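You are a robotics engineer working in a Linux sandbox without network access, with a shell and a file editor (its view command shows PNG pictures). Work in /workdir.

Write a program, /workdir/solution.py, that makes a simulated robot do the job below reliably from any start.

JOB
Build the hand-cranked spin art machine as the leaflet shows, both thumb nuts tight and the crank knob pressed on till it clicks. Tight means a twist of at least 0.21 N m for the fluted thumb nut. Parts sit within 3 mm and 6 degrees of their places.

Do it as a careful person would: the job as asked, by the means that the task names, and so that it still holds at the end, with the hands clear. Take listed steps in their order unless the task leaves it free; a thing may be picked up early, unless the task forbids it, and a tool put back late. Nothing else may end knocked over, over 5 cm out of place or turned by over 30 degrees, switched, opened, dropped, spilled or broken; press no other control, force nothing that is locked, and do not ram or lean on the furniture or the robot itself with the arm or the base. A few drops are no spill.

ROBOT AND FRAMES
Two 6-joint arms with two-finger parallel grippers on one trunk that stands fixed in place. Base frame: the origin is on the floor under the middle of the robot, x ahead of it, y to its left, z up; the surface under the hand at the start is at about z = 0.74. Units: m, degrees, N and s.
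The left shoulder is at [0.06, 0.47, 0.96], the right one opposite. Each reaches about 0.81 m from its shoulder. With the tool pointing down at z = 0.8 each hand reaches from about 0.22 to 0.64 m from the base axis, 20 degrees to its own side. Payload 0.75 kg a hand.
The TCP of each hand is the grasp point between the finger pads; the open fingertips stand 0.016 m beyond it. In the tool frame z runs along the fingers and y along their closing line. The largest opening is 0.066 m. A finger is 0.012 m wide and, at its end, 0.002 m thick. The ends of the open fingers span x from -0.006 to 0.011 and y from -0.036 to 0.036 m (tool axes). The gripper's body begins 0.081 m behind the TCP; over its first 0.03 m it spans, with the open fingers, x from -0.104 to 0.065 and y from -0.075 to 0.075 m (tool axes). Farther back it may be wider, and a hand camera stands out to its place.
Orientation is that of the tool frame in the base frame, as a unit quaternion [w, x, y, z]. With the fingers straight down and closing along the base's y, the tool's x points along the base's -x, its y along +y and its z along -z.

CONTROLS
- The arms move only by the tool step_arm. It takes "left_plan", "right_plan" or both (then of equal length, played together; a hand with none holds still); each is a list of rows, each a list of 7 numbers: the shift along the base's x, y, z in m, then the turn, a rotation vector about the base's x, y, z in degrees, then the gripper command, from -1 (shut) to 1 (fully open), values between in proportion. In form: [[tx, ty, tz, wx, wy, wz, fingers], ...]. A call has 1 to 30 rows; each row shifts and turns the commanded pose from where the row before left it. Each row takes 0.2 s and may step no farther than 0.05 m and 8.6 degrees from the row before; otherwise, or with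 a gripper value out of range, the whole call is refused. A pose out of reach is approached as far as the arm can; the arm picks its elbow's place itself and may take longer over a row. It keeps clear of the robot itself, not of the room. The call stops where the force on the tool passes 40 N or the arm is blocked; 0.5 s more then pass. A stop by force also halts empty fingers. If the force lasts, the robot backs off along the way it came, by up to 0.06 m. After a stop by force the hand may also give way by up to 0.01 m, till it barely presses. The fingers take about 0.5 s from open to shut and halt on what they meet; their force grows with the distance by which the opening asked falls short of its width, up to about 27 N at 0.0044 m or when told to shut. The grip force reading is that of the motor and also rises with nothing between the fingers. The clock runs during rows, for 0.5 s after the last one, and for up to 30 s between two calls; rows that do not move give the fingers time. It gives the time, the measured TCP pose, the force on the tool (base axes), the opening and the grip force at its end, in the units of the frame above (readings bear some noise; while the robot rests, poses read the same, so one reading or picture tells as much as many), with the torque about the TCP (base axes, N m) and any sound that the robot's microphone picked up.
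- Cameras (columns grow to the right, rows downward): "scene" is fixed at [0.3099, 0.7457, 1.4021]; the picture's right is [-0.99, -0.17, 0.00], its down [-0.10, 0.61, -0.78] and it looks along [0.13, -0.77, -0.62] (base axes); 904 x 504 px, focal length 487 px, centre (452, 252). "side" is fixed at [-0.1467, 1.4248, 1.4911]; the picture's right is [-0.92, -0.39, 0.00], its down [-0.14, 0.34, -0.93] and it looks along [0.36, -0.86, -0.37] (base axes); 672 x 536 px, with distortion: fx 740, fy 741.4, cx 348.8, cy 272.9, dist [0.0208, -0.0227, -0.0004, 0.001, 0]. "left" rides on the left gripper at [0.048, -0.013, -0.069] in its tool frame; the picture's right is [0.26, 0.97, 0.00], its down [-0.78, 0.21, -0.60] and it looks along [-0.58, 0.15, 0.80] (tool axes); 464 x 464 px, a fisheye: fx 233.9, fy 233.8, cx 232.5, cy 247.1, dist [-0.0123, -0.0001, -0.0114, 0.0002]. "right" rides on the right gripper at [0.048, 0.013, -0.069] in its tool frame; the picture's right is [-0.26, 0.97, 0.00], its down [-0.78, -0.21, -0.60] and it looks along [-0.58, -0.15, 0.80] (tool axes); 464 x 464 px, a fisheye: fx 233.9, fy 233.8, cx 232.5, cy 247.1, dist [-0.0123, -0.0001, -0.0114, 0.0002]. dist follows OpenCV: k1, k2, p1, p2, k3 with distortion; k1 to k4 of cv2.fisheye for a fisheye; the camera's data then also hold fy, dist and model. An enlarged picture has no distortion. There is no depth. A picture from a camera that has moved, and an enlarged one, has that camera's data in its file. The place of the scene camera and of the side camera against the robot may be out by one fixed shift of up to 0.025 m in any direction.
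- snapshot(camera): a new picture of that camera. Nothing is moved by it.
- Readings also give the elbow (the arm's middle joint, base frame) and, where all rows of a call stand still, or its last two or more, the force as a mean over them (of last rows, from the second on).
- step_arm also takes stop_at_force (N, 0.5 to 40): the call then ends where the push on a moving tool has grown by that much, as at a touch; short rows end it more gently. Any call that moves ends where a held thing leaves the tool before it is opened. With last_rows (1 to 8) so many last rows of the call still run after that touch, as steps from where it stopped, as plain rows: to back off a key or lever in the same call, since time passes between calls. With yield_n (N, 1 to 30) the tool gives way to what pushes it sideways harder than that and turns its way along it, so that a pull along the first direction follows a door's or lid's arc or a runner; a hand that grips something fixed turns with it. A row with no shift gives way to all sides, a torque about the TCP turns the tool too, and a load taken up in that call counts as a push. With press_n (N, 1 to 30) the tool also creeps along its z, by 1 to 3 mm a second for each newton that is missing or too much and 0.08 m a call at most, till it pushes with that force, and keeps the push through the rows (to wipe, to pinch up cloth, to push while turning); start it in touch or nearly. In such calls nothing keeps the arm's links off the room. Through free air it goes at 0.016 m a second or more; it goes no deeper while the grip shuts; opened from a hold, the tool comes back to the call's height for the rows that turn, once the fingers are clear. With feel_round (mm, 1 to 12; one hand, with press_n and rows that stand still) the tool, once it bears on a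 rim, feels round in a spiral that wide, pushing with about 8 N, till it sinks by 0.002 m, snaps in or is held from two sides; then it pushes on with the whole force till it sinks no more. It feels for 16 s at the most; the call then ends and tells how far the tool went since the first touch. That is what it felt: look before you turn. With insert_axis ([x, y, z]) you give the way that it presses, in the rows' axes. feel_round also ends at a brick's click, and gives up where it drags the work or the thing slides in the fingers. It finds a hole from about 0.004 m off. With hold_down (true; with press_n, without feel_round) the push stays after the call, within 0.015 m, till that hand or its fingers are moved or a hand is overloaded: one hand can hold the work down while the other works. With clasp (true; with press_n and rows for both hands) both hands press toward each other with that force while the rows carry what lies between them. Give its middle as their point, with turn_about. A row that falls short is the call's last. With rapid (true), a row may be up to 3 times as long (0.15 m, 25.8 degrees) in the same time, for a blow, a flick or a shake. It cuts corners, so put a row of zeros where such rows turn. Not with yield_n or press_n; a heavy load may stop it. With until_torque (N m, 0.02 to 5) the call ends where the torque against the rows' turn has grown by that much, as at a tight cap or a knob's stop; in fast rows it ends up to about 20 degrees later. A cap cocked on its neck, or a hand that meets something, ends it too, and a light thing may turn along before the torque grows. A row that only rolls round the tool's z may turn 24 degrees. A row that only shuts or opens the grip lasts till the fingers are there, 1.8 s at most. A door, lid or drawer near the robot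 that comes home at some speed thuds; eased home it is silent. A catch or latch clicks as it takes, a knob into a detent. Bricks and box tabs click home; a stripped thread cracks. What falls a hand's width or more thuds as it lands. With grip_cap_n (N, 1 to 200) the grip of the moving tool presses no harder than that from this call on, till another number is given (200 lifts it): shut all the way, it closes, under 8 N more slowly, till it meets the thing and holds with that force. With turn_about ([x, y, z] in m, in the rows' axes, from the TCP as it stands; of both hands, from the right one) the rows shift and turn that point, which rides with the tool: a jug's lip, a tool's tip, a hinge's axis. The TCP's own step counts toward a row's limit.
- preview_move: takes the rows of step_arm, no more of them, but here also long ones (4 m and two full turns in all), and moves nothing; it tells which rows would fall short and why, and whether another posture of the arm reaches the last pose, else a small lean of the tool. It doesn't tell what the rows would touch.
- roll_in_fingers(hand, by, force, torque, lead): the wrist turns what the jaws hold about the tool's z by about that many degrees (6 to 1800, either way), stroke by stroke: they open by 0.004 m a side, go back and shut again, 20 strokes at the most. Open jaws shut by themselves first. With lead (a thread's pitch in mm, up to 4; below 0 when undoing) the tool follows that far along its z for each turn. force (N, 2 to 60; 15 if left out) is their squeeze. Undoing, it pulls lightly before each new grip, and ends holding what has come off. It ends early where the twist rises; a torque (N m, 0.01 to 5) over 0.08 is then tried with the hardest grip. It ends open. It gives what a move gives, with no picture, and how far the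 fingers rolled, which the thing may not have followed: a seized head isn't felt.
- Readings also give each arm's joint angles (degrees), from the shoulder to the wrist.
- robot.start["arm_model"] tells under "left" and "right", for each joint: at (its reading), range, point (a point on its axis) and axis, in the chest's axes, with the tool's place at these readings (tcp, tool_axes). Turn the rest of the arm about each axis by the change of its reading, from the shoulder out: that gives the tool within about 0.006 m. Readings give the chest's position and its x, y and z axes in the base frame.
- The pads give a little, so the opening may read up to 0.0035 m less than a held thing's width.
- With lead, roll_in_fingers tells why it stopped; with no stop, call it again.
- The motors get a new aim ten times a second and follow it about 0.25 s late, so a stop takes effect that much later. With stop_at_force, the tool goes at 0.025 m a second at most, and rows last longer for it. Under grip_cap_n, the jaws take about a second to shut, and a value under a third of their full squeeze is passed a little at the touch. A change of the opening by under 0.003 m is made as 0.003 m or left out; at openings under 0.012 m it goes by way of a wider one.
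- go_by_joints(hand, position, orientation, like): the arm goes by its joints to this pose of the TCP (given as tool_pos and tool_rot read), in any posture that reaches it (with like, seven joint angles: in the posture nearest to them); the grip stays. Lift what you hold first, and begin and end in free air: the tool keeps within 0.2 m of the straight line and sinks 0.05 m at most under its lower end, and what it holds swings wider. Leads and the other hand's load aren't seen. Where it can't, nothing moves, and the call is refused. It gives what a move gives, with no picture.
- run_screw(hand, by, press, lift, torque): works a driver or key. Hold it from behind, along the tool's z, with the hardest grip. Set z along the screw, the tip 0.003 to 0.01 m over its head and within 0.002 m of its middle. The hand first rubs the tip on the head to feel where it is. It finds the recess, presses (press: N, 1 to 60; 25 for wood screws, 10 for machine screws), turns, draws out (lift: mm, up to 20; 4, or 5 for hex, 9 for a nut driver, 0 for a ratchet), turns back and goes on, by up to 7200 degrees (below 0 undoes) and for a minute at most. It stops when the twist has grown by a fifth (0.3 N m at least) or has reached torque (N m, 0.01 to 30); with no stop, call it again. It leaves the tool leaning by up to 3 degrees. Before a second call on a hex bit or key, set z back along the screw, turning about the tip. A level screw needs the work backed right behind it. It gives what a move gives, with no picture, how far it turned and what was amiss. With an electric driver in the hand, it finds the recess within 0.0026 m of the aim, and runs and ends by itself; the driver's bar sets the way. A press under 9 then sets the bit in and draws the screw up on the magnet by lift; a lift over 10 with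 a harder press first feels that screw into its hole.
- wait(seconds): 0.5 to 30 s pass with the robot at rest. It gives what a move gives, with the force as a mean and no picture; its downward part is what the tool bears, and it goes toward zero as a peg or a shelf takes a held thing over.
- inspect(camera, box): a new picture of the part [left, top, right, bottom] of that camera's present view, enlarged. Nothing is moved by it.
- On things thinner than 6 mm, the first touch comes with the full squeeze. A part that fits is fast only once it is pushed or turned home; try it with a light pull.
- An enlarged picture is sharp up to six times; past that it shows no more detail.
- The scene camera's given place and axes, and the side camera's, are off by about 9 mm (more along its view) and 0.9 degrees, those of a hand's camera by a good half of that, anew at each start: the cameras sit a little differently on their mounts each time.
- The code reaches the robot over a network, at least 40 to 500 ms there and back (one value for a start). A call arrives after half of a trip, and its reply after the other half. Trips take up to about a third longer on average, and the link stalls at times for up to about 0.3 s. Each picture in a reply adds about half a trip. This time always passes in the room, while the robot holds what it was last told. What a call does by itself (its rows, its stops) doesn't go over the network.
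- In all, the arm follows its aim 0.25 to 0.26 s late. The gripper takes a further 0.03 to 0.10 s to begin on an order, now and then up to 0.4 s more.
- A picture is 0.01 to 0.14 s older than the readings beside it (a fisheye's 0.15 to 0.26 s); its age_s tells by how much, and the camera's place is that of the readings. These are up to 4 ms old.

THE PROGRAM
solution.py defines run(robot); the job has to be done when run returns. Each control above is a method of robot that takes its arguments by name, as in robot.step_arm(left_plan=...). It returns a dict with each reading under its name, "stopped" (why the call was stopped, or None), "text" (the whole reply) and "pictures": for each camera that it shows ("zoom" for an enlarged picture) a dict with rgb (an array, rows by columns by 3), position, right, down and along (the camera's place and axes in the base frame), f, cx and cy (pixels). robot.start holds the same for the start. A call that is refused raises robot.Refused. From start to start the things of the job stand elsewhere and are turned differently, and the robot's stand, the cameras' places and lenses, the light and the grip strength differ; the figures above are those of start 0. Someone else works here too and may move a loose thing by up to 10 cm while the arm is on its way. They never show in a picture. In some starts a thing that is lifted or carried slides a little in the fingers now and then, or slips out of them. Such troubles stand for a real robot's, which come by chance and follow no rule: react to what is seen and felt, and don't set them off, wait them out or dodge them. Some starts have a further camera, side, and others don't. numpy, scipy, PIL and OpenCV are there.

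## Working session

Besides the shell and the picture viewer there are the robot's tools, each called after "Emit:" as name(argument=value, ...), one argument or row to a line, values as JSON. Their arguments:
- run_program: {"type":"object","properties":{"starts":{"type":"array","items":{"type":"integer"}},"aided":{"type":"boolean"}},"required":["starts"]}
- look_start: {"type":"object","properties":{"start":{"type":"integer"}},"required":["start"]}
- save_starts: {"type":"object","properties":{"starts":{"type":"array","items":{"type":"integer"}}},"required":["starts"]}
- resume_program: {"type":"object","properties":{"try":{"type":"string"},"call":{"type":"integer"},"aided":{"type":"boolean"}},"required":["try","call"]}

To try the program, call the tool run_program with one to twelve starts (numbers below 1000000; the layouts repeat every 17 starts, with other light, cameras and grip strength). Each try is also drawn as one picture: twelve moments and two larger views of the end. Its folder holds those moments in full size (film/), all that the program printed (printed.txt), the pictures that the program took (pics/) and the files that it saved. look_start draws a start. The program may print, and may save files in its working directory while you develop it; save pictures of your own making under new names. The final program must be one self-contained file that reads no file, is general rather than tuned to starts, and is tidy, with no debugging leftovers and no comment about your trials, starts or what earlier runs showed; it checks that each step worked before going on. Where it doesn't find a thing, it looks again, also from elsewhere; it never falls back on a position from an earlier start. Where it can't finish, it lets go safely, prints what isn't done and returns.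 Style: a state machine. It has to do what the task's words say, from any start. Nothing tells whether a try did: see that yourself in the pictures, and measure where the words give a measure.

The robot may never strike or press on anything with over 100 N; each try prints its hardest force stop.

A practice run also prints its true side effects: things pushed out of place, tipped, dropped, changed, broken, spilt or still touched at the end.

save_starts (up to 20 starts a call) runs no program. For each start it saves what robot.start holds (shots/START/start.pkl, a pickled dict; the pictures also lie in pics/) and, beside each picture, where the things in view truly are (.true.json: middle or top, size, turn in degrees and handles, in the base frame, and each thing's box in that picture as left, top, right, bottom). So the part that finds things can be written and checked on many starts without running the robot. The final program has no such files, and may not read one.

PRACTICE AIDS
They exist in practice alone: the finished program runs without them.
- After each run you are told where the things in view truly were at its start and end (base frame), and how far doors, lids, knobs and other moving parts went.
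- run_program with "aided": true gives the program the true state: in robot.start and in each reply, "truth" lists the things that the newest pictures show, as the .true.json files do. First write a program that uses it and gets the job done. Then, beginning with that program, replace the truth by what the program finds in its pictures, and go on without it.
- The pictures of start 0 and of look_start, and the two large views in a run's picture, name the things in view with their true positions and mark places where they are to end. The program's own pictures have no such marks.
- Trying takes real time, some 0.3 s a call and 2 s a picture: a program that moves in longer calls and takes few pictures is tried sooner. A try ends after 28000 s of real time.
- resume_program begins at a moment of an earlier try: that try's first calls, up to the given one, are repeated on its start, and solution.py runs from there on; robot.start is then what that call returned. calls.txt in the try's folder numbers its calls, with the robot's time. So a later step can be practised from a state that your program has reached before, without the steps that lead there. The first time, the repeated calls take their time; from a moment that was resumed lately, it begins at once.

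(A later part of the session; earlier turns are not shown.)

Emit:
run_program(
  starts=[140,141,142,143,144,145,146,147,148,149,150,151],
)

```text
start 140: the program ran to its end; ended at 1708 s after 1291 calls; force stops 0; side effects: none; picture: runs/038_start140/film.png
truly, at the start (base frame, m): spin art base middle [0.449, -0.062, 0.777], turned -91.0 degrees; brass bush middle [0.273, -0.066, 0.744], turned -172.0 degrees; brass bush middle [0.325, -0.079, 0.744], turned -162.0 degrees; brass bush middle [0.327, 0.024, 0.744], turned 27.0 degrees; crank gear middle [0.525, -0.323, 0.767], turned -90.0 degrees; double gear middle [0.449, -0.445, 0.755], turned -90.0 degrees; spindle gear middle [0.557, -0.432, 0.775], turned -128.0 degrees; spacer pillar middle [0.278, 0.046, 0.76], turned -40.0 degrees; spacer pillar middle [0.343, 0.124, 0.76], turned 36.0 degrees; bridge bar middle [0.572, -0.056, 0.75], turned -89.0 degrees; spin paint bottle middle [0.301, -0.276, 0.784], turned -133.0 degrees; spin paint bottle middle [0.545, -0.563, 0.784], turned -173.0 degrees; splash bowl middle [0.337, 0.297, 0.766], turned -77.0 degrees; canvas cradle middle [0.671, -0.355, 0.752], turned -106.0 degrees; mini canvas middle [0.316, -0.474, 0.748], turned 34.0 degrees; guard ring middle [0.568, 0.307, 0.748], turned -179.0 degrees
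truly, at the end (base frame, m): spin art base middle [0.448, -0.061, 0.777], turned -91.0 degrees; brass bush middle [0.448, -0.072, 0.761], turned 127.0 degrees; brass bush middle [0.446, -0.146, 0.761], turned -134.0 degrees; brass bush middle [0.45, -0.004, 0.761], turned -97.0 degrees; crank gear middle [0.447, -0.145, 0.792], turned -98.0 degrees; double gear middle [0.448, -0.073, 0.78], turned -67.0 degrees; spindle gear middle [0.45, -0.005, 0.8], turned -87.0 degrees; spacer pillar middle [0.445, -0.219, 0.777], turned -46.0 degrees; spacer pillar middle [0.451, 0.097, 0.777], turned 27.0 degrees; bridge bar middle [0.449, -0.061, 0.808], turned -91.0 degrees; spin paint bottle middle [0.401, 0.098, 0.801], turned 135.0 degrees; spin paint bottle middle [0.502, 0.096, 0.801], turned -166.0 degrees; splash bowl middle [0.45, -0.004, 0.832], turned -143.0 degrees; canvas cradle middle [0.45, -0.005, 0.835], turned -91.0 degrees; mini canvas middle [0.449, -0.005, 0.848], turned -91.0 degrees; guard ring middle [0.45, -0.004, 0.858], turned -165.0 degrees
The nut holds a twist of 0.50 N m.
The nut holds a twist of 0.37 N m.
Setback: the teal bottle has slipped.
Setback: the teal bottle is not where it was.
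Done: all parts are in their seats, the nuts are tight and the knob has clicked.

start 141: the program ran to its end; ended at 1569 s after 1242 calls; force stops 0; side effects: none; picture: runs/038_start141/film.png
truly, at the start (base frame, m): spin art base middle [0.474, -0.011, 0.777], turned -88.0 degrees; brass bush middle [0.355, 0.011, 0.744], turned 89.0 degrees; brass bush middle [0.392, 0.235, 0.744], turned -23.0 degrees; brass bush middle [0.348, -0.183, 0.744], turned -168.0 degrees; crank gear middle [0.618, -0.28, 0.767], turned -74.0 degrees; double gear middle [0.48, -0.498, 0.755], turned 85.0 degrees; spindle gear middle [0.376, -0.505, 0.775], turned -138.0 degrees; spacer pillar middle [0.288, -0.286, 0.76], turned 117.0 degrees; spacer pillar middle [0.309, 0.02, 0.76], turned -116.0 degrees; bridge bar middle [0.606, -0.009, 0.75], turned -90.0 degrees; spin paint bottle middle [0.601, -0.425, 0.784], turned 25.0 degrees; spin paint bottle middle [0.34, -0.276, 0.784], turned 103.0 degrees; splash bowl middle [0.407, 0.383, 0.766], turned -73.0 degrees; canvas cradle middle [0.468, -0.267, 0.752], turned 3.0 degrees; mini canvas middle [0.37, -0.362, 0.748], turned 11.0 degrees; guard ring middle [0.715, 0.391, 0.748], turned 94.0 degrees
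truly, at the end (base frame, m): spin art base middle [0.472, -0.011, 0.777], turned -88.0 degrees; brass bush middle [0.473, -0.023, 0.761], turned -59.0 degrees; brass bush middle [0.47, 0.045, 0.761], turned -68.0 degrees; brass bush middle [0.475, -0.096, 0.761], turned -167.0 degrees; crank gear middle [0.475, -0.096, 0.792], turned -1.0 degrees; double gear middle [0.472, -0.024, 0.78], turned -155.0 degrees; spindle gear middle [0.471, 0.045, 0.8], turned -179.0 degrees; spacer pillar middle [0.468, 0.147, 0.777], turned -122.0 degrees; spacer pillar middle [0.476, -0.169, 0.777], turned -158.0 degrees; bridge bar middle [0.472, -0.011, 0.808], turned -88.0 degrees; spin paint bottle middle [0.418, 0.145, 0.801], turned 131.0 degrees; spin paint bottle middle [0.517, 0.147, 0.801], turned 133.0 degrees; splash bowl middle [0.469, 0.045, 0.832], turned -102.0 degrees; canvas cradle middle [0.47, 0.045, 0.835], turned -89.0 degrees; mini canvas middle [0.471, 0.044, 0.848], turned 91.0 degrees; guard ring middle [0.47, 0.046, 0.858], turned 5.0 degrees
The nut holds a twist of 0.38 N m.
The nut holds a twist of 0.39 N m.
Done: all parts are in their seats, the nuts are tight and the knob has clicked.

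start 142: the program ran to its end; ended at 1627 s after 1340 calls; force stops 0; side effects: none; picture: runs/038_start142/film.png
truly, at the start (base frame, m): spin art base middle [0.484, 0.0, 0.777], turned -90.0 degrees; brass bush middle [0.336, 0.157, 0.744], turned 28.0 degrees; brass bush middle [0.362, 0.026, 0.744], turned -99.0 degrees; brass bush middle [0.31, -0.153, 0.744], turned 85.0 degrees; crank gear middle [0.643, -0.293, 0.767], turned -115.0 degrees; double gear middle [0.448, -0.507, 0.755], turned 133.0 degrees; spindle gear middle [0.708, -0.419, 0.775], turned 168.0 degrees; spacer pillar middle [0.377, 0.094, 0.76], turned 125.0 degrees; spacer pillar middle [0.318, -0.285, 0.76], turned 86.0 degrees; bridge bar middle [0.595, 0.033, 0.75], turned -90.0 degrees; spin paint bottle middle [0.31, -0.477, 0.784], turned 81.0 degrees; spin paint bottle middle [0.599, -0.468, 0.784], turned -69.0 degrees; splash bowl middle [0.37, 0.378, 0.766], turned -180.0 degrees; canvas cradle middle [0.495, -0.278, 0.752], turned -110.0 degrees; mini canvas middle [0.353, -0.35, 0.748], turned -17.0 degrees; guard ring middle [0.585, 0.391, 0.748], turned 72.0 degrees
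truly, at the end (base frame, m): spin art base middle [0.483, 0.003, 0.777], turned -90.0 degrees; brass bush middle [0.483, 0.059, 0.761], turned -98.0 degrees; brass bush middle [0.483, -0.009, 0.761], turned -68.0 degrees; brass bush middle [0.482, -0.082, 0.761], turned 85.0 degrees; crank gear middle [0.483, -0.082, 0.792], turned -1.0 degrees; double gear middle [0.483, -0.009, 0.78], turned -163.0 degrees; spindle gear middle [0.483, 0.059, 0.8], turned -90.0 degrees; spacer pillar middle [0.483, 0.161, 0.777], turned 140.0 degrees; spacer pillar middle [0.482, -0.155, 0.777], turned 101.0 degrees; bridge bar middle [0.483, 0.004, 0.808], turned -90.0 degrees; spin paint bottle middle [0.434, 0.161, 0.801], turned -174.0 degrees; spin paint bottle middle [0.534, 0.161, 0.801], turned 51.0 degrees; splash bowl middle [0.483, 0.06, 0.832], turned 149.0 degrees; canvas cradle middle [0.483, 0.059, 0.835], turned -89.0 degrees; mini canvas middle [0.483, 0.059, 0.848], turned 92.0 degrees; guard ring middle [0.485, 0.06, 0.858], turned 59.0 degrees
Setback: the spindle gear does not go home.
The nut holds a twist of 0.33 N m.
The nut holds a twist of 0.37 N m.
Done: all parts are in their seats, the nuts are tight and the knob has clicked.

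start 143: the program ran to its end; ended at 1412 s after 1118 calls; force stops 0; side effects: none; picture: runs/038_start143/film.png
truly, at the start (base frame, m): spin art base middle [0.363, 0.088, 0.777], turned -87.0 degrees; brass bush middle [0.208, 0.132, 0.744], turned -62.0 degrees; brass bush middle [0.306, 0.341, 0.744], turned -176.0 degrees; brass bush middle [0.246, -0.053, 0.744], turned -134.0 degrees; crank gear middle [0.478, -0.171, 0.767], turned -91.0 degrees; double gear middle [0.399, -0.295, 0.755], turned -90.0 degrees; spindle gear middle [0.409, -0.437, 0.775], turned -108.0 degrees; spacer pillar middle [0.242, 0.181, 0.76], turned 33.0 degrees; spacer pillar middle [0.268, -0.142, 0.76], turned 22.0 degrees; bridge bar middle [0.516, 0.099, 0.75], turned 94.0 degrees; spin paint bottle middle [0.27, -0.189, 0.784], turned -31.0 degrees; spin paint bottle middle [0.541, -0.326, 0.784], turned 114.0 degrees; splash bowl middle [0.294, 0.504, 0.766], turned 4.0 degrees; canvas cradle middle [0.627, -0.243, 0.752], turned 95.0 degrees; mini canvas middle [0.249, -0.341, 0.748], turned 6.0 degrees; guard ring middle [0.515, 0.459, 0.748], turned -95.0 degrees
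truly, at the end (base frame, m): spin art base middle [0.361, 0.087, 0.777], turned -87.0 degrees; brass bush middle [0.365, 0.002, 0.761], turned 156.0 degrees; crank gear middle [0.365, 0.002, 0.792], turned -87.0 degrees; double gear middle [0.362, 0.075, 0.78], turned -13.0 degrees; spindle gear middle [0.359, 0.142, 0.8], turned 89.0 degrees; spacer pillar middle [0.354, 0.244, 0.777], turned 155.0 degrees; spacer pillar middle [0.368, -0.071, 0.777], turned 13.0 degrees; bridge bar middle [0.361, 0.086, 0.808], turned -87.0 degrees; spin paint bottle middle [0.304, 0.243, 0.801], turned 1.0 degrees; spin paint bottle middle [0.403, 0.247, 0.801], turned -123.0 degrees; splash bowl middle [0.358, 0.143, 0.832], turned -54.0 degrees; canvas cradle middle [0.358, 0.143, 0.835], turned 92.0 degrees; mini canvas middle [0.358, 0.143, 0.848], turned -87.0 degrees; guard ring middle [0.358, 0.143, 0.858], turned -152.0 degrees; crank arm middle [0.365, -0.015, 0.821], turned -89.0 degrees; fluted thumb nut middle [0.368, -0.071, 0.816], turned -34.0 degrees
The nut holds a twist of 0.39 N m.
The nut holds a twist of 0.46 N m.
Done: all parts are in their seats, the nuts are tight and the knob has clicked.

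start 144: the program ran to its end; ended at 1591 s after 1183 calls; force stops 0; side effects: none; picture: runs/038_start144/film.png
truly, at the start (base frame, m): spin art base middle [0.395, -0.106, 0.777], turned -90.0 degrees; brass bush middle [0.263, -0.075, 0.744], turned -55.0 degrees; brass bush middle [0.246, -0.123, 0.744], turned -31.0 degrees; brass bush middle [0.241, -0.202, 0.744], turned -176.0 degrees; crank gear middle [0.525, -0.4, 0.767], turned -90.0 degrees; double gear middle [0.52, -0.571, 0.755], turned -145.0 degrees; spindle gear middle [0.425, -0.454, 0.775], turned -176.0 degrees; spacer pillar middle [0.285, 0.075, 0.76], turned 1.0 degrees; spacer pillar middle [0.288, -0.012, 0.76], turned 82.0 degrees; bridge bar middle [0.52, -0.086, 0.75], turned -90.0 degrees; spin paint bottle middle [0.274, -0.274, 0.784], turned 93.0 degrees; spin paint bottle middle [0.233, -0.327, 0.784], turned 159.0 degrees; splash bowl middle [0.311, 0.278, 0.766], turned -90.0 degrees; canvas cradle middle [0.376, -0.338, 0.752], turned -4.0 degrees; mini canvas middle [0.321, -0.445, 0.748], turned 13.0 degrees; guard ring middle [0.591, 0.326, 0.748], turned -158.0 degrees
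truly, at the end (base frame, m): spin art base middle [0.39, -0.104, 0.777], turned -90.0 degrees; brass bush middle [0.39, -0.116, 0.761], turned 141.0 degrees; brass bush middle [0.391, -0.189, 0.761], turned -135.0 degrees; brass bush middle [0.39, -0.048, 0.761], turned 64.0 degrees; crank gear middle [0.391, -0.189, 0.792], turned -87.0 degrees; double gear middle [0.39, -0.116, 0.78], turned -73.0 degrees; spindle gear middle [0.39, -0.048, 0.8], turned -88.0 degrees; spacer pillar middle [0.39, 0.054, 0.777], turned 23.0 degrees; spacer pillar middle [0.391, -0.262, 0.777], turned 36.0 degrees; bridge bar middle [0.391, -0.103, 0.808], turned -89.0 degrees; spin paint bottle middle [0.339, 0.054, 0.801], turned 109.0 degrees; spin paint bottle middle [0.44, 0.054, 0.801], turned 69.0 degrees; splash bowl middle [0.39, -0.047, 0.832], turned -59.0 degrees; canvas cradle middle [0.39, -0.048, 0.835], turned 92.0 degrees; mini canvas middle [0.39, -0.048, 0.848], turned 92.0 degrees; guard ring middle [0.39, -0.047, 0.858], turned -156.0 degrees
Setback: stopped in row 5 (right hand): the held thing left the tool; the commanded pose is now the measured one.
The nut holds a twist of 0.40 N m.
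Setback: the nut does not sink over the tip of its stud.
The nut holds a twist of 0.41 N m.
Done: all parts are in their seats, the nuts are tight and the knob has clicked.

start 145: the program ran to its end; ended at 1790 s after 1193 calls; force stops 0; side effects: none; picture: runs/038_start145/film.png
truly, at the start (base frame, m): spin art base middle [0.391, -0.069, 0.777], turned -89.0 degrees; brass bush middle [0.273, -0.068, 0.744], turned -90.0 degrees; brass bush middle [0.254, 0.241, 0.744], turned 98.0 degrees; brass bush middle [0.197, 0.184, 0.744], turned -174.0 degrees; crank gear middle [0.541, -0.382, 0.767], turned 7.0 degrees; double gear middle [0.399, -0.445, 0.755], turned -90.0 degrees; spindle gear middle [0.523, -0.526, 0.775], turned -69.0 degrees; spacer pillar middle [0.263, 0.053, 0.76], turned -85.0 degrees; spacer pillar middle [0.263, -0.168, 0.76], turned 13.0 degrees; bridge bar middle [0.542, -0.055, 0.75], turned -84.0 degrees; spin paint bottle middle [0.381, -0.575, 0.784], turned 121.0 degrees; spin paint bottle middle [0.434, -0.335, 0.784], turned -171.0 degrees; splash bowl middle [0.3, 0.371, 0.766], turned 164.0 degrees; canvas cradle middle [0.336, -0.297, 0.752], turned 3.0 degrees; mini canvas middle [0.239, -0.451, 0.748], turned 115.0 degrees; guard ring middle [0.677, 0.311, 0.748], turned 3.0 degrees
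truly, at the end (base frame, m): spin art base middle [0.389, -0.069, 0.777], turned -90.0 degrees; brass bush middle [0.389, -0.154, 0.761], turned -44.0 degrees; brass bush middle [0.389, -0.013, 0.761], turned -172.0 degrees; brass bush middle [0.389, -0.081, 0.761], turned -70.0 degrees; crank gear middle [0.389, -0.154, 0.792], turned 3.0 degrees; double gear middle [0.389, -0.081, 0.78], turned -47.0 degrees; spindle gear middle [0.388, -0.013, 0.8], turned -3.0 degrees; spacer pillar middle [0.389, -0.227, 0.777], turned -81.0 degrees; spacer pillar middle [0.388, 0.089, 0.777], turned -138.0 degrees; bridge bar middle [0.388, -0.069, 0.808], turned -90.0 degrees; spin paint bottle middle [0.338, 0.088, 0.801], turned -164.0 degrees; spin paint bottle middle [0.437, 0.09, 0.801], turned -6.0 degrees; splash bowl middle [0.388, -0.013, 0.832], turned 87.0 degrees; canvas cradle middle [0.388, -0.013, 0.835], turned 90.0 degrees; mini canvas middle [0.388, -0.013, 0.848], turned 90.0 degrees; guard ring middle [0.388, -0.013, 0.858], turned -72.0 degrees
The nut holds a twist of 0.36 N m.
The nut holds a twist of 0.38 N m.
Done: all parts are in their seats, the nuts are tight and the knob has clicked.

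start 146: the program ran to its end; ended at 2155 s after 1388 calls; force stops 0; side effects: none; picture: runs/038_start146/film.png
truly, at the start (base frame, m): spin art base middle [0.395, -0.054, 0.777], turned -91.0 degrees; brass bush middle [0.213, -0.054, 0.744], turned 11.0 degrees; brass bush middle [0.208, 0.021, 0.744], turned 12.0 degrees; brass bush middle [0.358, 0.188, 0.744], turned -90.0 degrees; crank gear middle [0.682, -0.32, 0.767], turned -161.0 degrees; double gear middle [0.466, -0.428, 0.755], turned -88.0 degrees; spindle gear middle [0.616, -0.451, 0.775], turned -153.0 degrees; spacer pillar middle [0.27, -0.061, 0.76], turned -21.0 degrees; spacer pillar middle [0.236, 0.058, 0.76], turned 169.0 degrees; bridge bar middle [0.524, -0.052, 0.75], turned -88.0 degrees; spin paint bottle middle [0.371, -0.44, 0.784], turned 40.0 degrees; spin paint bottle middle [0.227, -0.33, 0.784], turned 31.0 degrees; splash bowl middle [0.317, 0.372, 0.766], turned 10.0 degrees; canvas cradle middle [0.347, -0.294, 0.752], turned 10.0 degrees; mini canvas middle [0.309, -0.519, 0.748], turned -15.0 degrees; guard ring middle [0.549, 0.36, 0.748], turned 111.0 degrees
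truly, at the end (base frame, m): spin art base middle [0.395, -0.054, 0.777], turned -91.0 degrees; brass bush middle [0.395, -0.139, 0.761], turned -154.0 degrees; brass bush middle [0.396, 0.002, 0.761], turned 131.0 degrees; brass bush middle [0.395, -0.066, 0.761], turned -135.0 degrees; crank gear middle [0.394, -0.139, 0.792], turned -87.0 degrees; double gear middle [0.395, -0.066, 0.78], turned -47.0 degrees; spindle gear middle [0.396, 0.002, 0.8], turned -88.0 degrees; spacer pillar middle [0.397, 0.104, 0.777], turned 83.0 degrees; spacer pillar middle [0.393, -0.212, 0.777], turned 18.0 degrees; bridge bar middle [0.395, -0.055, 0.808], turned -91.0 degrees; spin paint bottle middle [0.347, 0.104, 0.801], turned 129.0 degrees; spin paint bottle middle [0.447, 0.104, 0.801], turned 178.0 degrees; splash bowl middle [0.395, 0.002, 0.832], turned 10.0 degrees; canvas cradle middle [0.396, 0.002, 0.835], turned 89.0 degrees; mini canvas middle [0.395, 0.002, 0.848], turned -91.0 degrees; guard ring middle [0.395, 0.002, 0.858], turned 69.0 degrees
Setback: the bridge is not in its seat.
The nut holds a twist of 0.35 N m.
The nut holds a twist of 0.45 N m.
Setback: stopped in row 5 (right hand): the held thing left the tool; the commanded pose is now the measured one.
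Done: all parts are in their seats, the nuts are tight and the knob has clicked.

start 147: the program ran to its end; ended at 1957 s after 1214 calls; force stops 0; side effects: none; picture: runs/038_start147/film.png
truly, at the start (base frame, m): spin art base middle [0.384, 0.05, 0.777], turned -90.0 degrees; brass bush middle [0.283, 0.197, 0.744], turned 15.0 degrees; brass bush middle [0.212, 0.079, 0.744], turned -7.0 degrees; brass bush middle [0.272, 0.075, 0.744], turned -125.0 degrees; crank gear middle [0.546, -0.234, 0.767], turned -84.0 degrees; double gear middle [0.397, -0.319, 0.755], turned -89.0 degrees; spindle gear middle [0.482, -0.413, 0.775], turned 108.0 degrees; spacer pillar middle [0.225, 0.022, 0.76], turned 27.0 degrees; spacer pillar middle [0.347, -0.228, 0.76], turned -146.0 degrees; bridge bar middle [0.543, 0.051, 0.75], turned -89.0 degrees; spin paint bottle middle [0.234, -0.479, 0.784], turned -9.0 degrees; spin paint bottle middle [0.563, -0.414, 0.784], turned 140.0 degrees; splash bowl middle [0.327, 0.381, 0.766], turned -87.0 degrees; canvas cradle middle [0.356, -0.505, 0.752], turned 21.0 degrees; mini canvas middle [0.275, -0.339, 0.748], turned 44.0 degrees; guard ring middle [0.558, 0.433, 0.748], turned 66.0 degrees
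truly, at the end (base frame, m): spin art base middle [0.384, 0.051, 0.777], turned -90.0 degrees; brass bush middle [0.383, 0.039, 0.761], turned -11.0 degrees; brass bush middle [0.384, 0.107, 0.761], turned 148.0 degrees; brass bush middle [0.384, -0.035, 0.761], turned -108.0 degrees; crank gear middle [0.384, -0.034, 0.792], turned -92.0 degrees; double gear middle [0.383, 0.039, 0.78], turned -27.0 degrees; spindle gear middle [0.384, 0.107, 0.8], turned 89.0 degrees; spacer pillar middle [0.383, 0.209, 0.777], turned 178.0 degrees; spacer pillar middle [0.384, -0.107, 0.777], turned -145.0 degrees; bridge bar middle [0.384, 0.05, 0.808], turned -90.0 degrees; spin paint bottle middle [0.333, 0.209, 0.801], turned 97.0 degrees; spin paint bottle middle [0.433, 0.209, 0.801], turned -99.0 degrees; splash bowl middle [0.384, 0.106, 0.832], turned -102.0 degrees; canvas cradle middle [0.384, 0.107, 0.835], turned -91.0 degrees; mini canvas middle [0.383, 0.106, 0.848], turned -91.0 degrees; guard ring middle [0.383, 0.107, 0.858], turned 20.0 degrees
Setback: the double gear does not go on.
Setback: stopped in row 5 (left hand): the held thing left the tool; the commanded pose is now the measured one.
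The nut holds a twist of 0.42 N m.
The nut holds a twist of 0.44 N m.
Done: all parts are in their seats, the nuts are tight and the knob has clicked.

start 148: the program ran to its end; ended at 2047 s after 1156 calls; force stops 0; side effects: none; picture: runs/038_start148/film.png
truly, at the start (base frame, m): spin art base middle [0.384, 0.0, 0.777], turned -90.0 degrees; brass bush middle [0.227, -0.119, 0.744], turned -171.0 degrees; brass bush middle [0.262, 0.063, 0.744], turned -163.0 degrees; brass bush middle [0.227, 0.134, 0.744], turned 123.0 degrees; crank gear middle [0.489, -0.275, 0.767], turned -90.0 degrees; double gear middle [0.461, -0.429, 0.755], turned -74.0 degrees; spindle gear middle [0.587, -0.457, 0.775], turned 98.0 degrees; spacer pillar middle [0.191, -0.12, 0.76], turned -95.0 degrees; spacer pillar middle [0.576, -0.055, 0.76], turned -178.0 degrees; bridge bar middle [0.519, -0.026, 0.75], turned -90.0 degrees; spin paint bottle middle [0.341, -0.339, 0.784], turned -21.0 degrees; spin paint bottle middle [0.242, -0.236, 0.784], turned 93.0 degrees; splash bowl middle [0.387, 0.359, 0.766], turned -103.0 degrees; canvas cradle middle [0.336, -0.252, 0.752], turned -7.0 degrees; mini canvas middle [0.31, -0.521, 0.748], turned 158.0 degrees; guard ring middle [0.662, 0.284, 0.748], turned 94.0 degrees
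truly, at the end (base frame, m): spin art base middle [0.383, -0.001, 0.777], turned -90.0 degrees; brass bush middle [0.383, 0.056, 0.761], turned 52.0 degrees; brass bush middle [0.383, -0.085, 0.761], turned -118.0 degrees; brass bush middle [0.383, -0.013, 0.761], turned -103.0 degrees; crank gear middle [0.383, -0.086, 0.792], turned -89.0 degrees; double gear middle [0.383, -0.013, 0.78], turned -40.0 degrees; spindle gear middle [0.383, 0.055, 0.8], turned 179.0 degrees; spacer pillar middle [0.383, 0.157, 0.777], turned -94.0 degrees; spacer pillar middle [0.382, -0.159, 0.777], turned 163.0 degrees; bridge bar middle [0.383, -0.001, 0.808], turned -90.0 degrees; spin paint bottle middle [0.333, 0.157, 0.801], turned 144.0 degrees; spin paint bottle middle [0.433, 0.157, 0.801], turned 123.0 degrees; splash bowl middle [0.383, 0.055, 0.832], turned -134.0 degrees; canvas cradle middle [0.383, 0.056, 0.835], turned 89.0 degrees; mini canvas middle [0.383, 0.055, 0.848], turned 88.0 degrees; guard ring middle [0.382, 0.055, 0.858], turned 2.0 degrees
The nut holds a twist of 0.41 N m.
The nut holds a twist of 0.44 N m.
Done: all parts are in their seats, the nuts are tight and the knob has clicked.

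start 149: the program ran to its end; ended at 1802 s after 1205 calls; force stops 0; side effects: none; picture: runs/038_start149/film.png
truly, at the start (base frame, m): spin art base middle [0.434, 0.0, 0.777], turned -90.0 degrees; brass bush middle [0.254, -0.136, 0.744], turned -164.0 degrees; brass bush middle [0.272, 0.064, 0.744], turned 173.0 degrees; brass bush middle [0.332, 0.172, 0.744], turned -174.0 degrees; crank gear middle [0.565, -0.271, 0.767], turned -96.0 degrees; double gear middle [0.448, -0.494, 0.755], turned -178.0 degrees; spindle gear middle [0.624, -0.409, 0.775], turned 144.0 degrees; spacer pillar middle [0.283, -0.31, 0.76], turned -53.0 degrees; spacer pillar middle [0.281, -0.249, 0.76], turned -152.0 degrees; bridge bar middle [0.594, -0.014, 0.75], turned -85.0 degrees; spin paint bottle middle [0.318, -0.139, 0.784], turned -141.0 degrees; spin paint bottle middle [0.314, -0.447, 0.784], turned 166.0 degrees; splash bowl middle [0.341, 0.364, 0.766], turned -38.0 degrees; canvas cradle middle [0.403, -0.247, 0.752], turned 18.0 degrees; mini canvas middle [0.418, -0.387, 0.748], turned 169.0 degrees; guard ring middle [0.602, 0.424, 0.748], turned -154.0 degrees
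truly, at the end (base frame, m): spin art base middle [0.432, 0.0, 0.777], turned -90.0 degrees; brass bush middle [0.433, 0.056, 0.761], turned -59.0 degrees; brass bush middle [0.432, -0.085, 0.761], turned -172.0 degrees; brass bush middle [0.432, -0.012, 0.761], turned 170.0 degrees; crank gear middle [0.432, -0.085, 0.792], turned -89.0 degrees; double gear middle [0.432, -0.012, 0.78], turned -121.0 degrees; spindle gear middle [0.433, 0.056, 0.8], turned 178.0 degrees; spacer pillar middle [0.433, 0.158, 0.777], turned -43.0 degrees; spacer pillar middle [0.432, -0.158, 0.777], turned -169.0 degrees; bridge bar middle [0.433, 0.0, 0.808], turned -90.0 degrees; spin paint bottle middle [0.383, 0.158, 0.801], turned -111.0 degrees; spin paint bottle middle [0.484, 0.157, 0.801], turned -74.0 degrees; splash bowl middle [0.433, 0.056, 0.832], turned -69.0 degrees; canvas cradle middle [0.433, 0.056, 0.835], turned 88.0 degrees; mini canvas middle [0.432, 0.055, 0.848], turned 88.0 degrees; guard ring middle [0.434, 0.055, 0.858], turned 160.0 degrees
The nut holds a twist of 0.37 N m.
The nut holds a twist of 0.45 N m.
Done: all parts are in their seats, the nuts are tight and the knob has clicked.

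start 150: the program ran to its end; ended at 1824 s after 1294 calls; force stops 0; side effects: none; picture: runs/038_start150/film.png
truly, at the start (base frame, m): spin art base middle [0.434, -0.112, 0.777], turned -92.0 degrees; brass bush middle [0.293, -0.153, 0.744], turned 168.0 degrees; brass bush middle [0.287, 0.159, 0.744], turned -110.0 degrees; brass bush middle [0.35, 0.139, 0.744], turned 94.0 degrees; crank gear middle [0.555, -0.431, 0.767], turned 176.0 degrees; double gear middle [0.443, -0.647, 0.755], turned -19.0 degrees; spindle gear middle [0.699, -0.443, 0.775], turned 24.0 degrees; spacer pillar middle [0.325, 0.069, 0.76], turned 137.0 degrees; spacer pillar middle [0.364, -0.455, 0.76], turned 56.0 degrees; bridge bar middle [0.572, -0.135, 0.75], turned -91.0 degrees; spin paint bottle middle [0.287, -0.605, 0.784], turned -47.0 degrees; spin paint bottle middle [0.549, -0.551, 0.784], turned -77.0 degrees; splash bowl middle [0.403, 0.3, 0.766], turned 30.0 degrees; canvas cradle middle [0.388, -0.353, 0.752], turned 0.0 degrees; mini canvas middle [0.292, -0.46, 0.748], turned 86.0 degrees; guard ring middle [0.677, 0.295, 0.748], turned 170.0 degrees
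truly, at the end (base frame, m): spin art base middle [0.433, -0.113, 0.777], turned -92.0 degrees; brass bush middle [0.431, -0.197, 0.761], turned 151.0 degrees; brass bush middle [0.432, -0.124, 0.761], turned -36.0 degrees; brass bush middle [0.435, -0.057, 0.761], turned -149.0 degrees; crank gear middle [0.43, -0.197, 0.792], turned -92.0 degrees; double gear middle [0.433, -0.125, 0.78], turned 64.0 degrees; spindle gear middle [0.435, -0.057, 0.8], turned 83.0 degrees; spacer pillar middle [0.439, 0.046, 0.777], turned 135.0 degrees; spacer pillar middle [0.428, -0.271, 0.777], turned 85.0 degrees; bridge bar middle [0.433, -0.113, 0.808], turned -92.0 degrees; spin paint bottle middle [0.388, 0.046, 0.801], turned 42.0 degrees; spin paint bottle middle [0.488, 0.043, 0.801], turned -34.0 degrees; splash bowl middle [0.435, -0.058, 0.832], turned -106.0 degrees; canvas cradle middle [0.435, -0.057, 0.835], turned 88.0 degrees; mini canvas middle [0.435, -0.057, 0.848], turned 88.0 degrees; guard ring middle [0.435, -0.059, 0.858], turned 153.0 degrees
The nut holds a twist of 0.47 N m.
The nut holds a twist of 0.50 N m.
Setback: the cradle does not go on.
Done: all parts are in their seats, the nuts are tight and the knob has clicked.

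start 151: the program ran to its end; ended at 1703 s after 1262 calls; force stops 0; side effects: none; picture: runs/038_start151/film.png
truly, at the start (base frame, m): spin art base middle [0.42, -0.013, 0.777], turned -88.0 degrees; brass bush middle [0.301, 0.211, 0.744], turned 102.0 degrees; brass bush middle [0.239, 0.186, 0.744], turned -169.0 degrees; brass bush middle [0.275, -0.211, 0.744], turned -5.0 degrees; crank gear middle [0.566, -0.304, 0.767], turned -91.0 degrees; double gear middle [0.507, -0.51, 0.755], turned 68.0 degrees; spindle gear middle [0.634, -0.409, 0.775], turned 24.0 degrees; spacer pillar middle [0.28, -0.078, 0.76], turned 6.0 degrees; spacer pillar middle [0.244, 0.054, 0.76], turned -53.0 degrees; bridge bar middle [0.574, -0.002, 0.75], turned -87.0 degrees; spin paint bottle middle [0.388, -0.441, 0.784], turned 176.0 degrees; spin paint bottle middle [0.31, -0.442, 0.784], turned -1.0 degrees; splash bowl middle [0.354, 0.325, 0.766], turned -90.0 degrees; canvas cradle middle [0.415, -0.256, 0.752], turned 5.0 degrees; mini canvas middle [0.39, -0.338, 0.748], turned 7.0 degrees; guard ring middle [0.633, 0.396, 0.748], turned 15.0 degrees
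truly, at the end (base frame, m): spin art base middle [0.418, -0.014, 0.777], turned -89.0 degrees; brass bush middle [0.417, 0.042, 0.761], turned -48.0 degrees; brass bush middle [0.419, -0.098, 0.761], turned -4.0 degrees; crank gear middle [0.419, -0.098, 0.792], turned -88.0 degrees; double gear middle [0.418, -0.026, 0.78], turned 138.0 degrees; spindle gear middle [0.417, 0.042, 0.8], turned 86.0 degrees; spacer pillar middle [0.42, -0.172, 0.777], turned -14.0 degrees; spacer pillar middle [0.416, 0.145, 0.777], turned 66.0 degrees; bridge bar middle [0.418, -0.013, 0.808], turned -89.0 degrees; spin paint bottle middle [0.366, 0.144, 0.801], turned -77.0 degrees; spin paint bottle middle [0.466, 0.145, 0.801], turned 104.0 degrees; splash bowl middle [0.417, 0.043, 0.832], turned -109.0 degrees; canvas cradle middle [0.417, 0.042, 0.835], turned 91.0 degrees; mini canvas middle [0.417, 0.043, 0.848], turned -89.0 degrees; guard ring middle [0.416, 0.044, 0.858], turned -44.0 degrees; crank arm middle [0.42, -0.115, 0.821], turned -87.0 degrees
The nut holds a twist of 0.41 N m.
The nut holds a twist of 0.38 N m.
Setback: stopped in row 5 (right hand): the held thing left the tool; the commanded pose is now the measured one.
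Done: all parts are in their seats, the nuts are tight and the knob has clicked.
```

```bash
cd /workdir; cat dev/endsheet.py; ls runs/038_start140; ls runs/038_start140/film; python3 dev/endsheet.py 038 -4; cp dev/m.png dev/m4.png; python3 dev/endsheet.py 038 -2; cp dev/m.png dev/m2.png
```

```text
import sys,glob,os,cv2,numpy as np
ims=[]
for r in sorted(glob.glob('/workdir/runs/%s_*'%sys.argv[1]),key=lambda r:int(r.split('start')[1])):
    fs=sorted(glob.glob(r+'/pics/*.png'),key=lambda f:int(os.path.basename(f).split('_')[0]))
    for k in map(int,sys.argv[2:]):
        im=cv2.imread(fs[k]); im=np.uint8(255*(cv2.resize(im,(330,330),interpolation=cv2.INTER_AREA)/255)**.75)
        ims.append(cv2.putText(im,r.split('start')[1],(4,18),0,.6,(0,0,255),2))
C=4 if len(sys.argv)==3 else 6
while len(ims)%C: ims.append(0*ims[0])
cv2.imwrite('/workdir/dev/m.png',np.vstack([np.hstack(ims[i:i+C]) for i in range(0,len(ims),C)]))
calls.txt
film
film.png
pics
printed.txt
solution.py
00_0s.png
01_50s.png
02_97s.png
03_154s.png
04_239s.png
05_368s.png
06_598s.png
07_739s.png
08_911s.png
09_1126s.png
10_1387s.png
11_1708s.png
```

View /workdir/dev/m4.png

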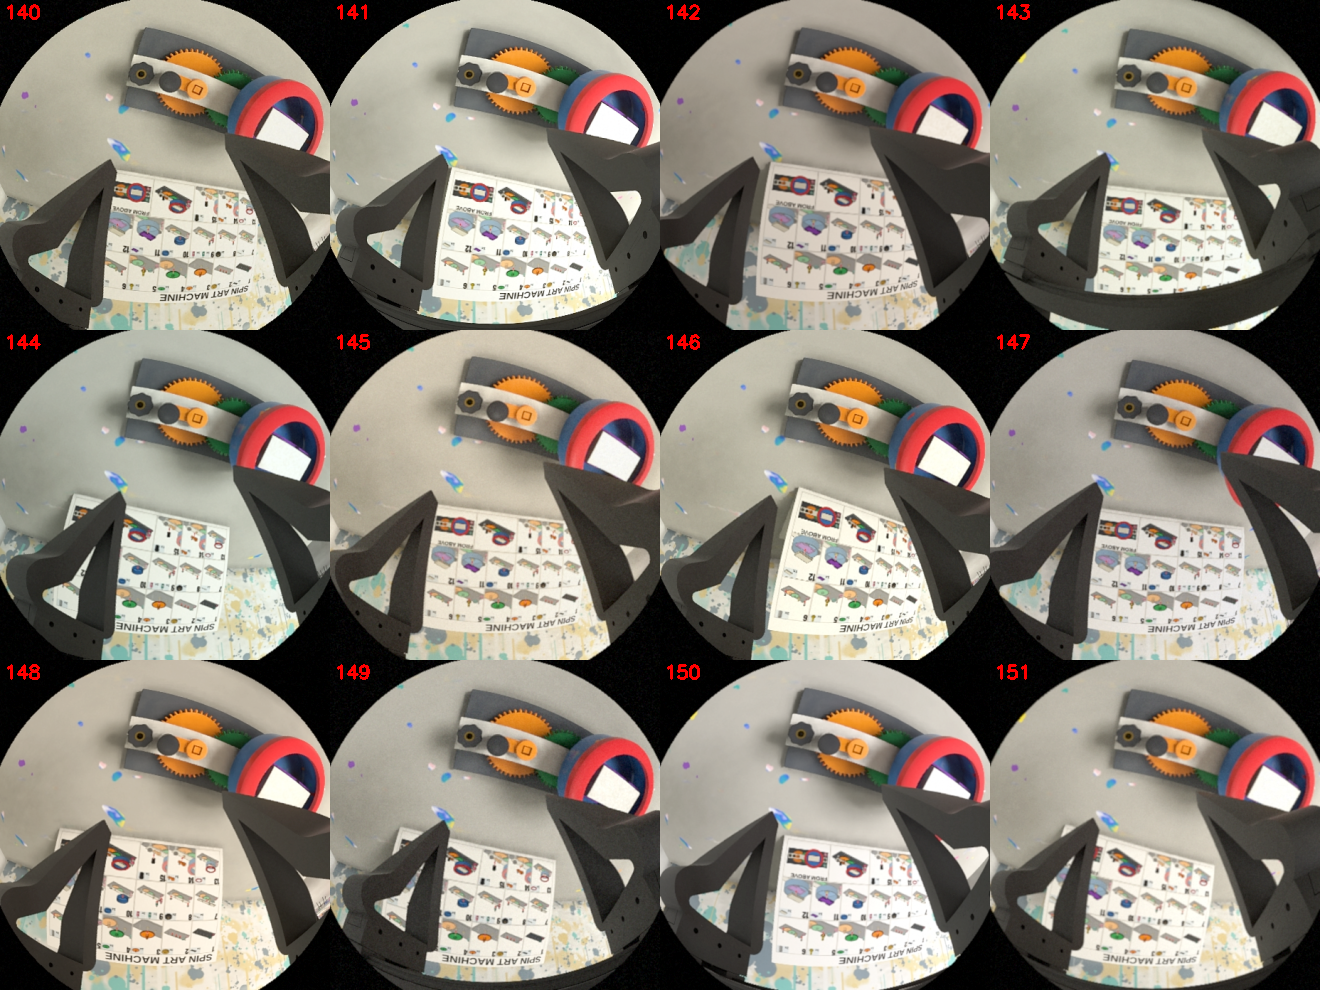

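View /workdir/dev/m2.png

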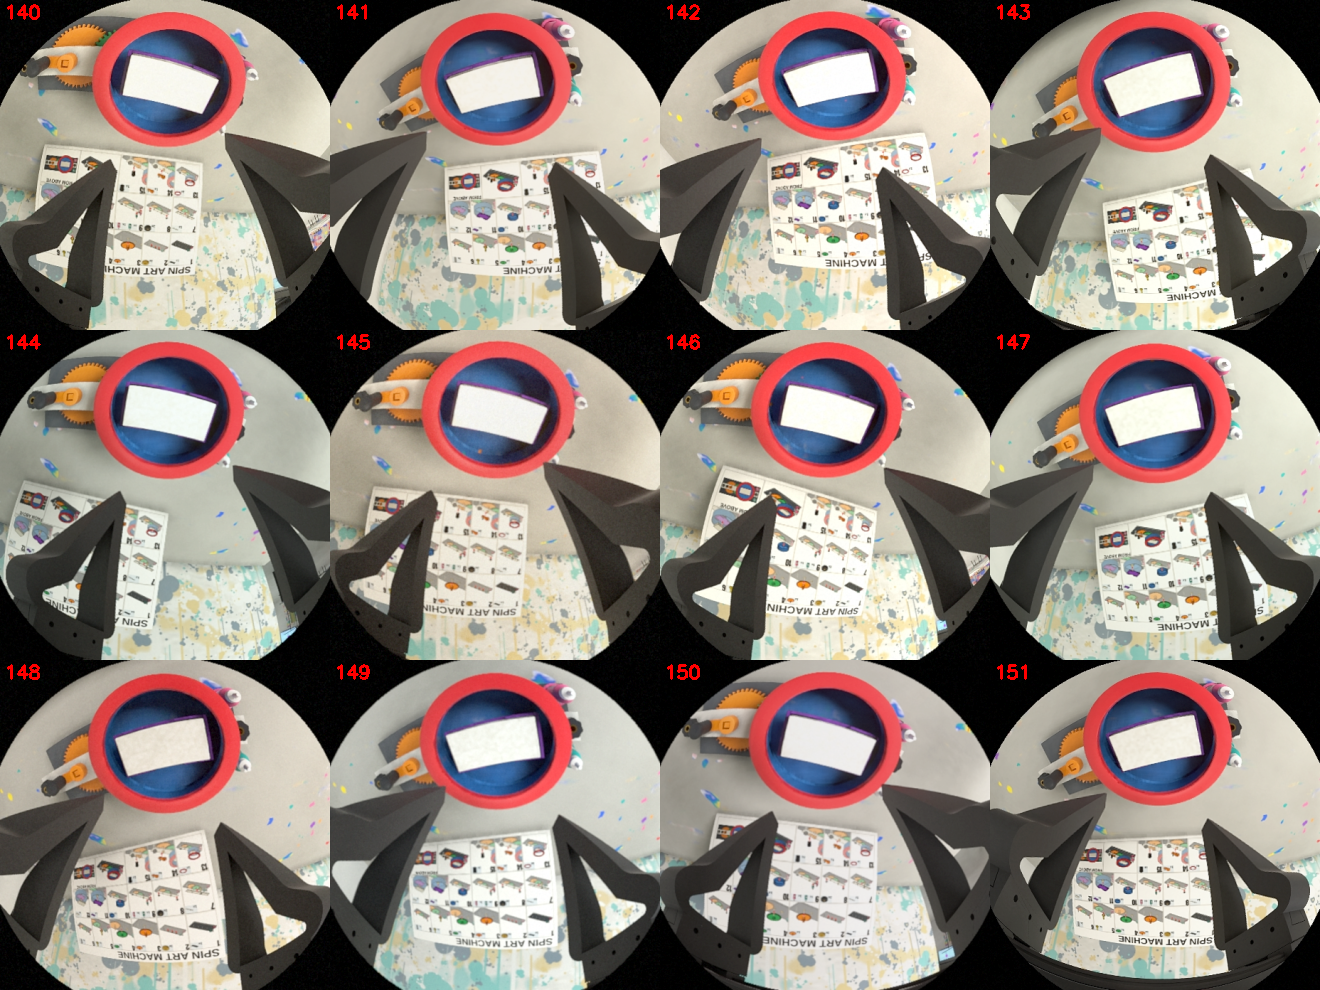

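```bash
cd /workdir; head -3 runs/038_start144/calls.txt | cut -c1-300; for s in 140 141 142 143 144 145 146 147 148 149 150 151; do echo "== $s"; grep -nE "left the tool|heard|thud|snap|crack" runs/038_start$s/calls.txt | cut -c1-260 | head -8; done; ls runs/038_start144/pics | tail -3
```

```text
1 1.0 s go_by_joints
2 4.3 s step_arm
3 5.2 s go_by_joints
== 140
6:6 8.4 s snapshot
8:8 11.9 s snapshot
11:11 16.1 s snapshot
15:15 21.2 s snapshot
20:20 31.0 s snapshot
22:22 34.5 s snapshot
25:25 38.9 s snapshot
29:29 44.0 s snapshot
== 141
6:6 8.6 s snapshot
8:8 12.2 s snapshot
11:11 16.2 s snapshot
15:15 21.2 s snapshot
20:20 30.9 s snapshot
22:22 34.4 s snapshot
25:25 38.7 s snapshot
29:29 43.7 s snapshot
== 142
6:6 8.3 s snapshot
8:8 11.5 s snapshot
11:11 15.5 s snapshot
15:15 20.4 s snapshot
20:20 29.8 s snapshot
22:22 33.4 s snapshot
25:25 38.1 s snapshot
29:29 43.0 s snapshot
== 143
6:6 9.4 s snapshot
8:8 12.7 s snapshot
11:11 17.0 s snapshot
15:15 21.9 s snapshot
20:20 30.1 s snapshot
22:22 33.5 s snapshot
25:25 37.5 s snapshot
29:29 42.4 s snapshot
== 144
6:6 8.4 s snapshot
8:8 12.0 s snapshot
11:11 16.6 s snapshot
15:15 21.7 s snapshot
20:20 31.9 s snapshot
22:22 35.5 s snapshot
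25:25 41.0 s snapshot
29:29 46.5 s snapshot
== 145
6:6 8.7 s snapshot
8:8 12.4 s snapshot
11:11 17.9 s snapshot
15:15 23.8 s snapshot
20:20 34.3 s snapshot
22:22 38.5 s snapshot
25:25 45.0 s snapshot
29:29 50.9 s snapshot
== 146
6:6 9.7 s snapshot
8:8 13.8 s snapshot
11:11 18.8 s snapshot
15:15 24.8 s snapshot
20:20 35.6 s snapshot
22:22 39.7 s snapshot
25:25 45.2 s snapshot
29:29 51.5 s snapshot
== 147
6:6 10.5 s snapshot
8:8 14.8 s snapshot
11:11 20.2 s snapshot
15:15 26.7 s snapshot
20:20 37.2 s snapshot
22:22 41.6 s snapshot
25:25 46.7 s snapshot
29:29 53.2 s snapshot
== 148
6:6 11.0 s snapshot
8:8 15.7 s snapshot
11:11 21.6 s snapshot
15:15 28.9 s snapshot
20:20 40.6 s snapshot
22:22 45.2 s snapshot
25:25 51.0 s snapshot
29:29 58.2 s snapshot
== 149
6:6 9.0 s snapshot
8:8 12.8 s snapshot
11:11 17.8 s snapshot
15:15 23.8 s snapshot
20:20 34.0 s snapshot
22:22 38.1 s snapshot
25:25 43.4 s snapshot
29:29 49.4 s snapshot
== 150
6:6 7.8 s snapshot
8:8 11.9 s snapshot
11:11 16.4 s snapshot
15:15 21.1 s snapshot
20:20 31.2 s snapshot
22:22 34.8 s snapshot
25:25 39.2 s snapshot
29:29 44.5 s snapshot
== 151
6:6 8.9 s snapshot
8:8 12.3 s snapshot
11:11 16.7 s snapshot
15:15 22.3 s snapshot
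20:20 31.6 s snapshot
22:22 35.3 s snapshot
25:25 41.5 s snapshot
29:29 46.8 s snapshot
997_right.png
998_zoom.json
998_zoom.png
```

View /workdir/runs/038_start140/film.png

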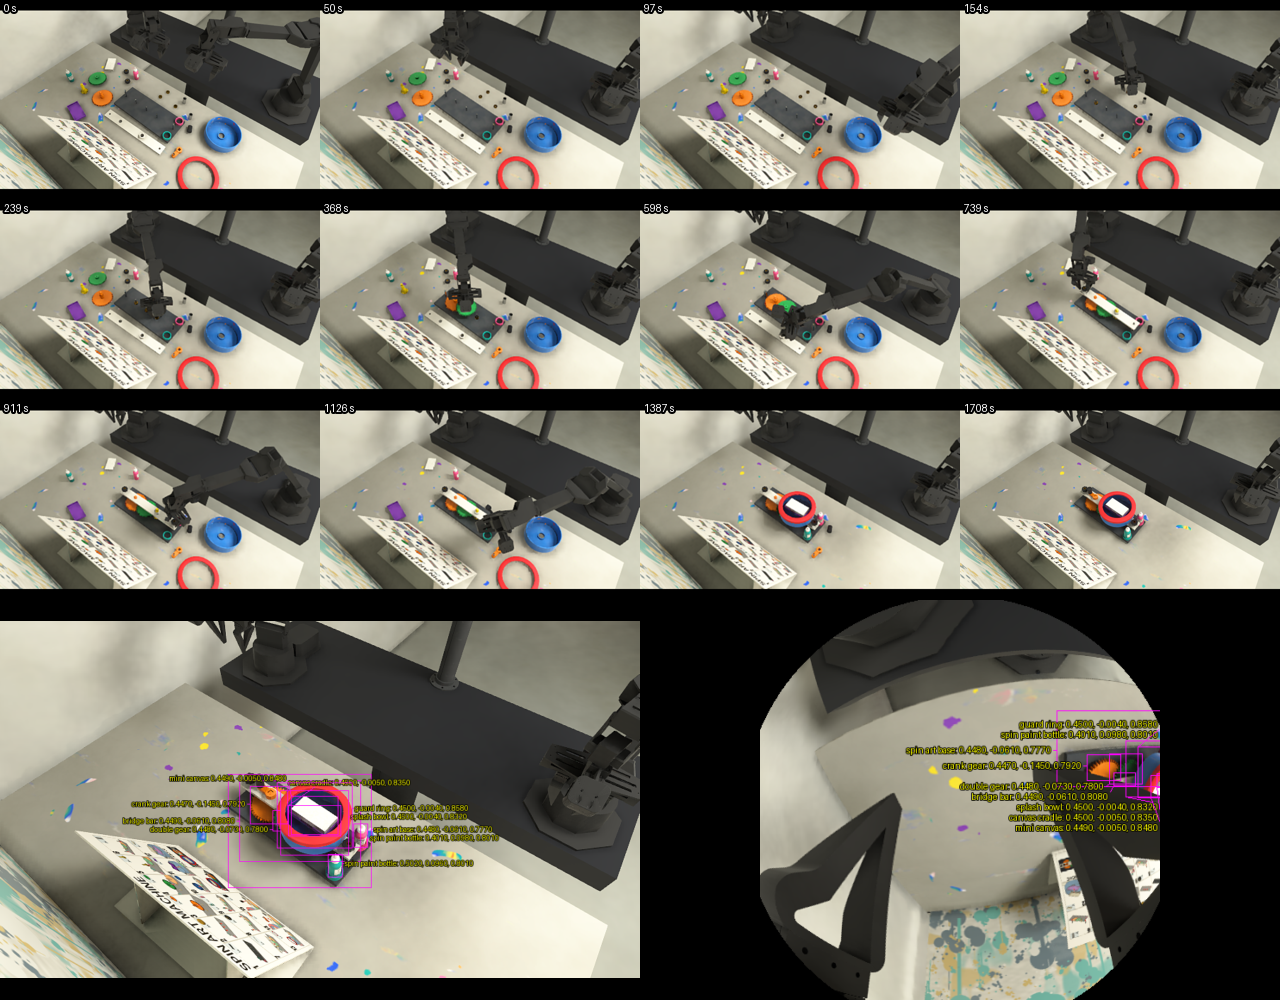

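```bash
cd /workdir; cat > dev/lastsheet.py <<'E'
import sys,glob,cv2,numpy as np
ims=[]
for r in sorted(glob.glob('/workdir/runs/%s_*'%sys.argv[1]),key=lambda r:int(r.split('start')[1])):
    im=cv2.imread(sorted(glob.glob(r+'/film/*.png'))[-1])
    b,g,rr=[im[...,i].astype(int) for i in range(3)]
    m=((rr>150)&(rr>2.2*g)&(rr>2*b)).astype(np.uint8)
    n,l,st,c=cv2.connectedComponentsWithStats(m); k=1+np.argmax(st[1:,4]); cx,cy=c[k]
    s=max(st[k,2],st[k,3])*1.15
    crop=cv2.getRectSubPix(im,(int(2*s),int(1.6*s)),(float(cx-0.15*s),float(cy+0.08*s)))
    crop=np.uint8(255*(cv2.resize(crop,(400,320),interpolation=cv2.INTER_CUBIC)/255)**.7)
    ims.append(cv2.putText(crop,r.split('start')[1],(4,18),0,.6,(0,0,255),2))
while len(ims)%4: ims.append(0*ims[0])
cv2.imwrite('/workdir/dev/m.png',np.vstack([np.hstack(ims[i:i+4]) for i in range(0,len(ims),4)]))
E
python3 dev/lastsheet.py 038; for s in 140 144 146 147 151; do echo == $s; cat runs/038_start$s/printed.txt | head; grep -vE "^[0-9]+ [0-9.]+ s (step_arm|snapshot|go_by_joints|inspect|wait|preview_move)$" runs/038_start$s/calls.txt | head -5; done
```

```text
== 140
The nut holds a twist of 0.50 N m.
The nut holds a twist of 0.37 N m.
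Setback: the teal bottle has slipped.
Setback: the teal bottle is not where it was.
Done: all parts are in their seats, the nuts are tight and the knob has clicked.
== 144
Setback: stopped in row 5 (right hand): the held thing left the tool; the commanded pose is now the measured one.
The nut holds a twist of 0.40 N m.
Setback: the nut does not sink over the tip of its stud.
The nut holds a twist of 0.41 N m.
Done: all parts are in their seats, the nuts are tight and the knob has clicked.
== 146
Setback: the bridge is not in its seat.
The nut holds a twist of 0.35 N m.
The nut holds a twist of 0.45 N m.
Setback: stopped in row 5 (right hand): the held thing left the tool; the commanded pose is now the measured one.
Done: all parts are in their seats, the nuts are tight and the knob has clicked.
== 147
Setback: the double gear does not go on.
Setback: stopped in row 5 (left hand): the held thing left the tool; the commanded pose is now the measured one.
The nut holds a twist of 0.42 N m.
The nut holds a twist of 0.44 N m.
Done: all parts are in their seats, the nuts are tight and the knob has clicked.
== 151
The nut holds a twist of 0.41 N m.
The nut holds a twist of 0.38 N m.
Setback: stopped in row 5 (right hand): the held thing left the tool; the commanded pose is now the measured one.
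Done: all parts are in their seats, the nuts are tight and the knob has clicked.
```

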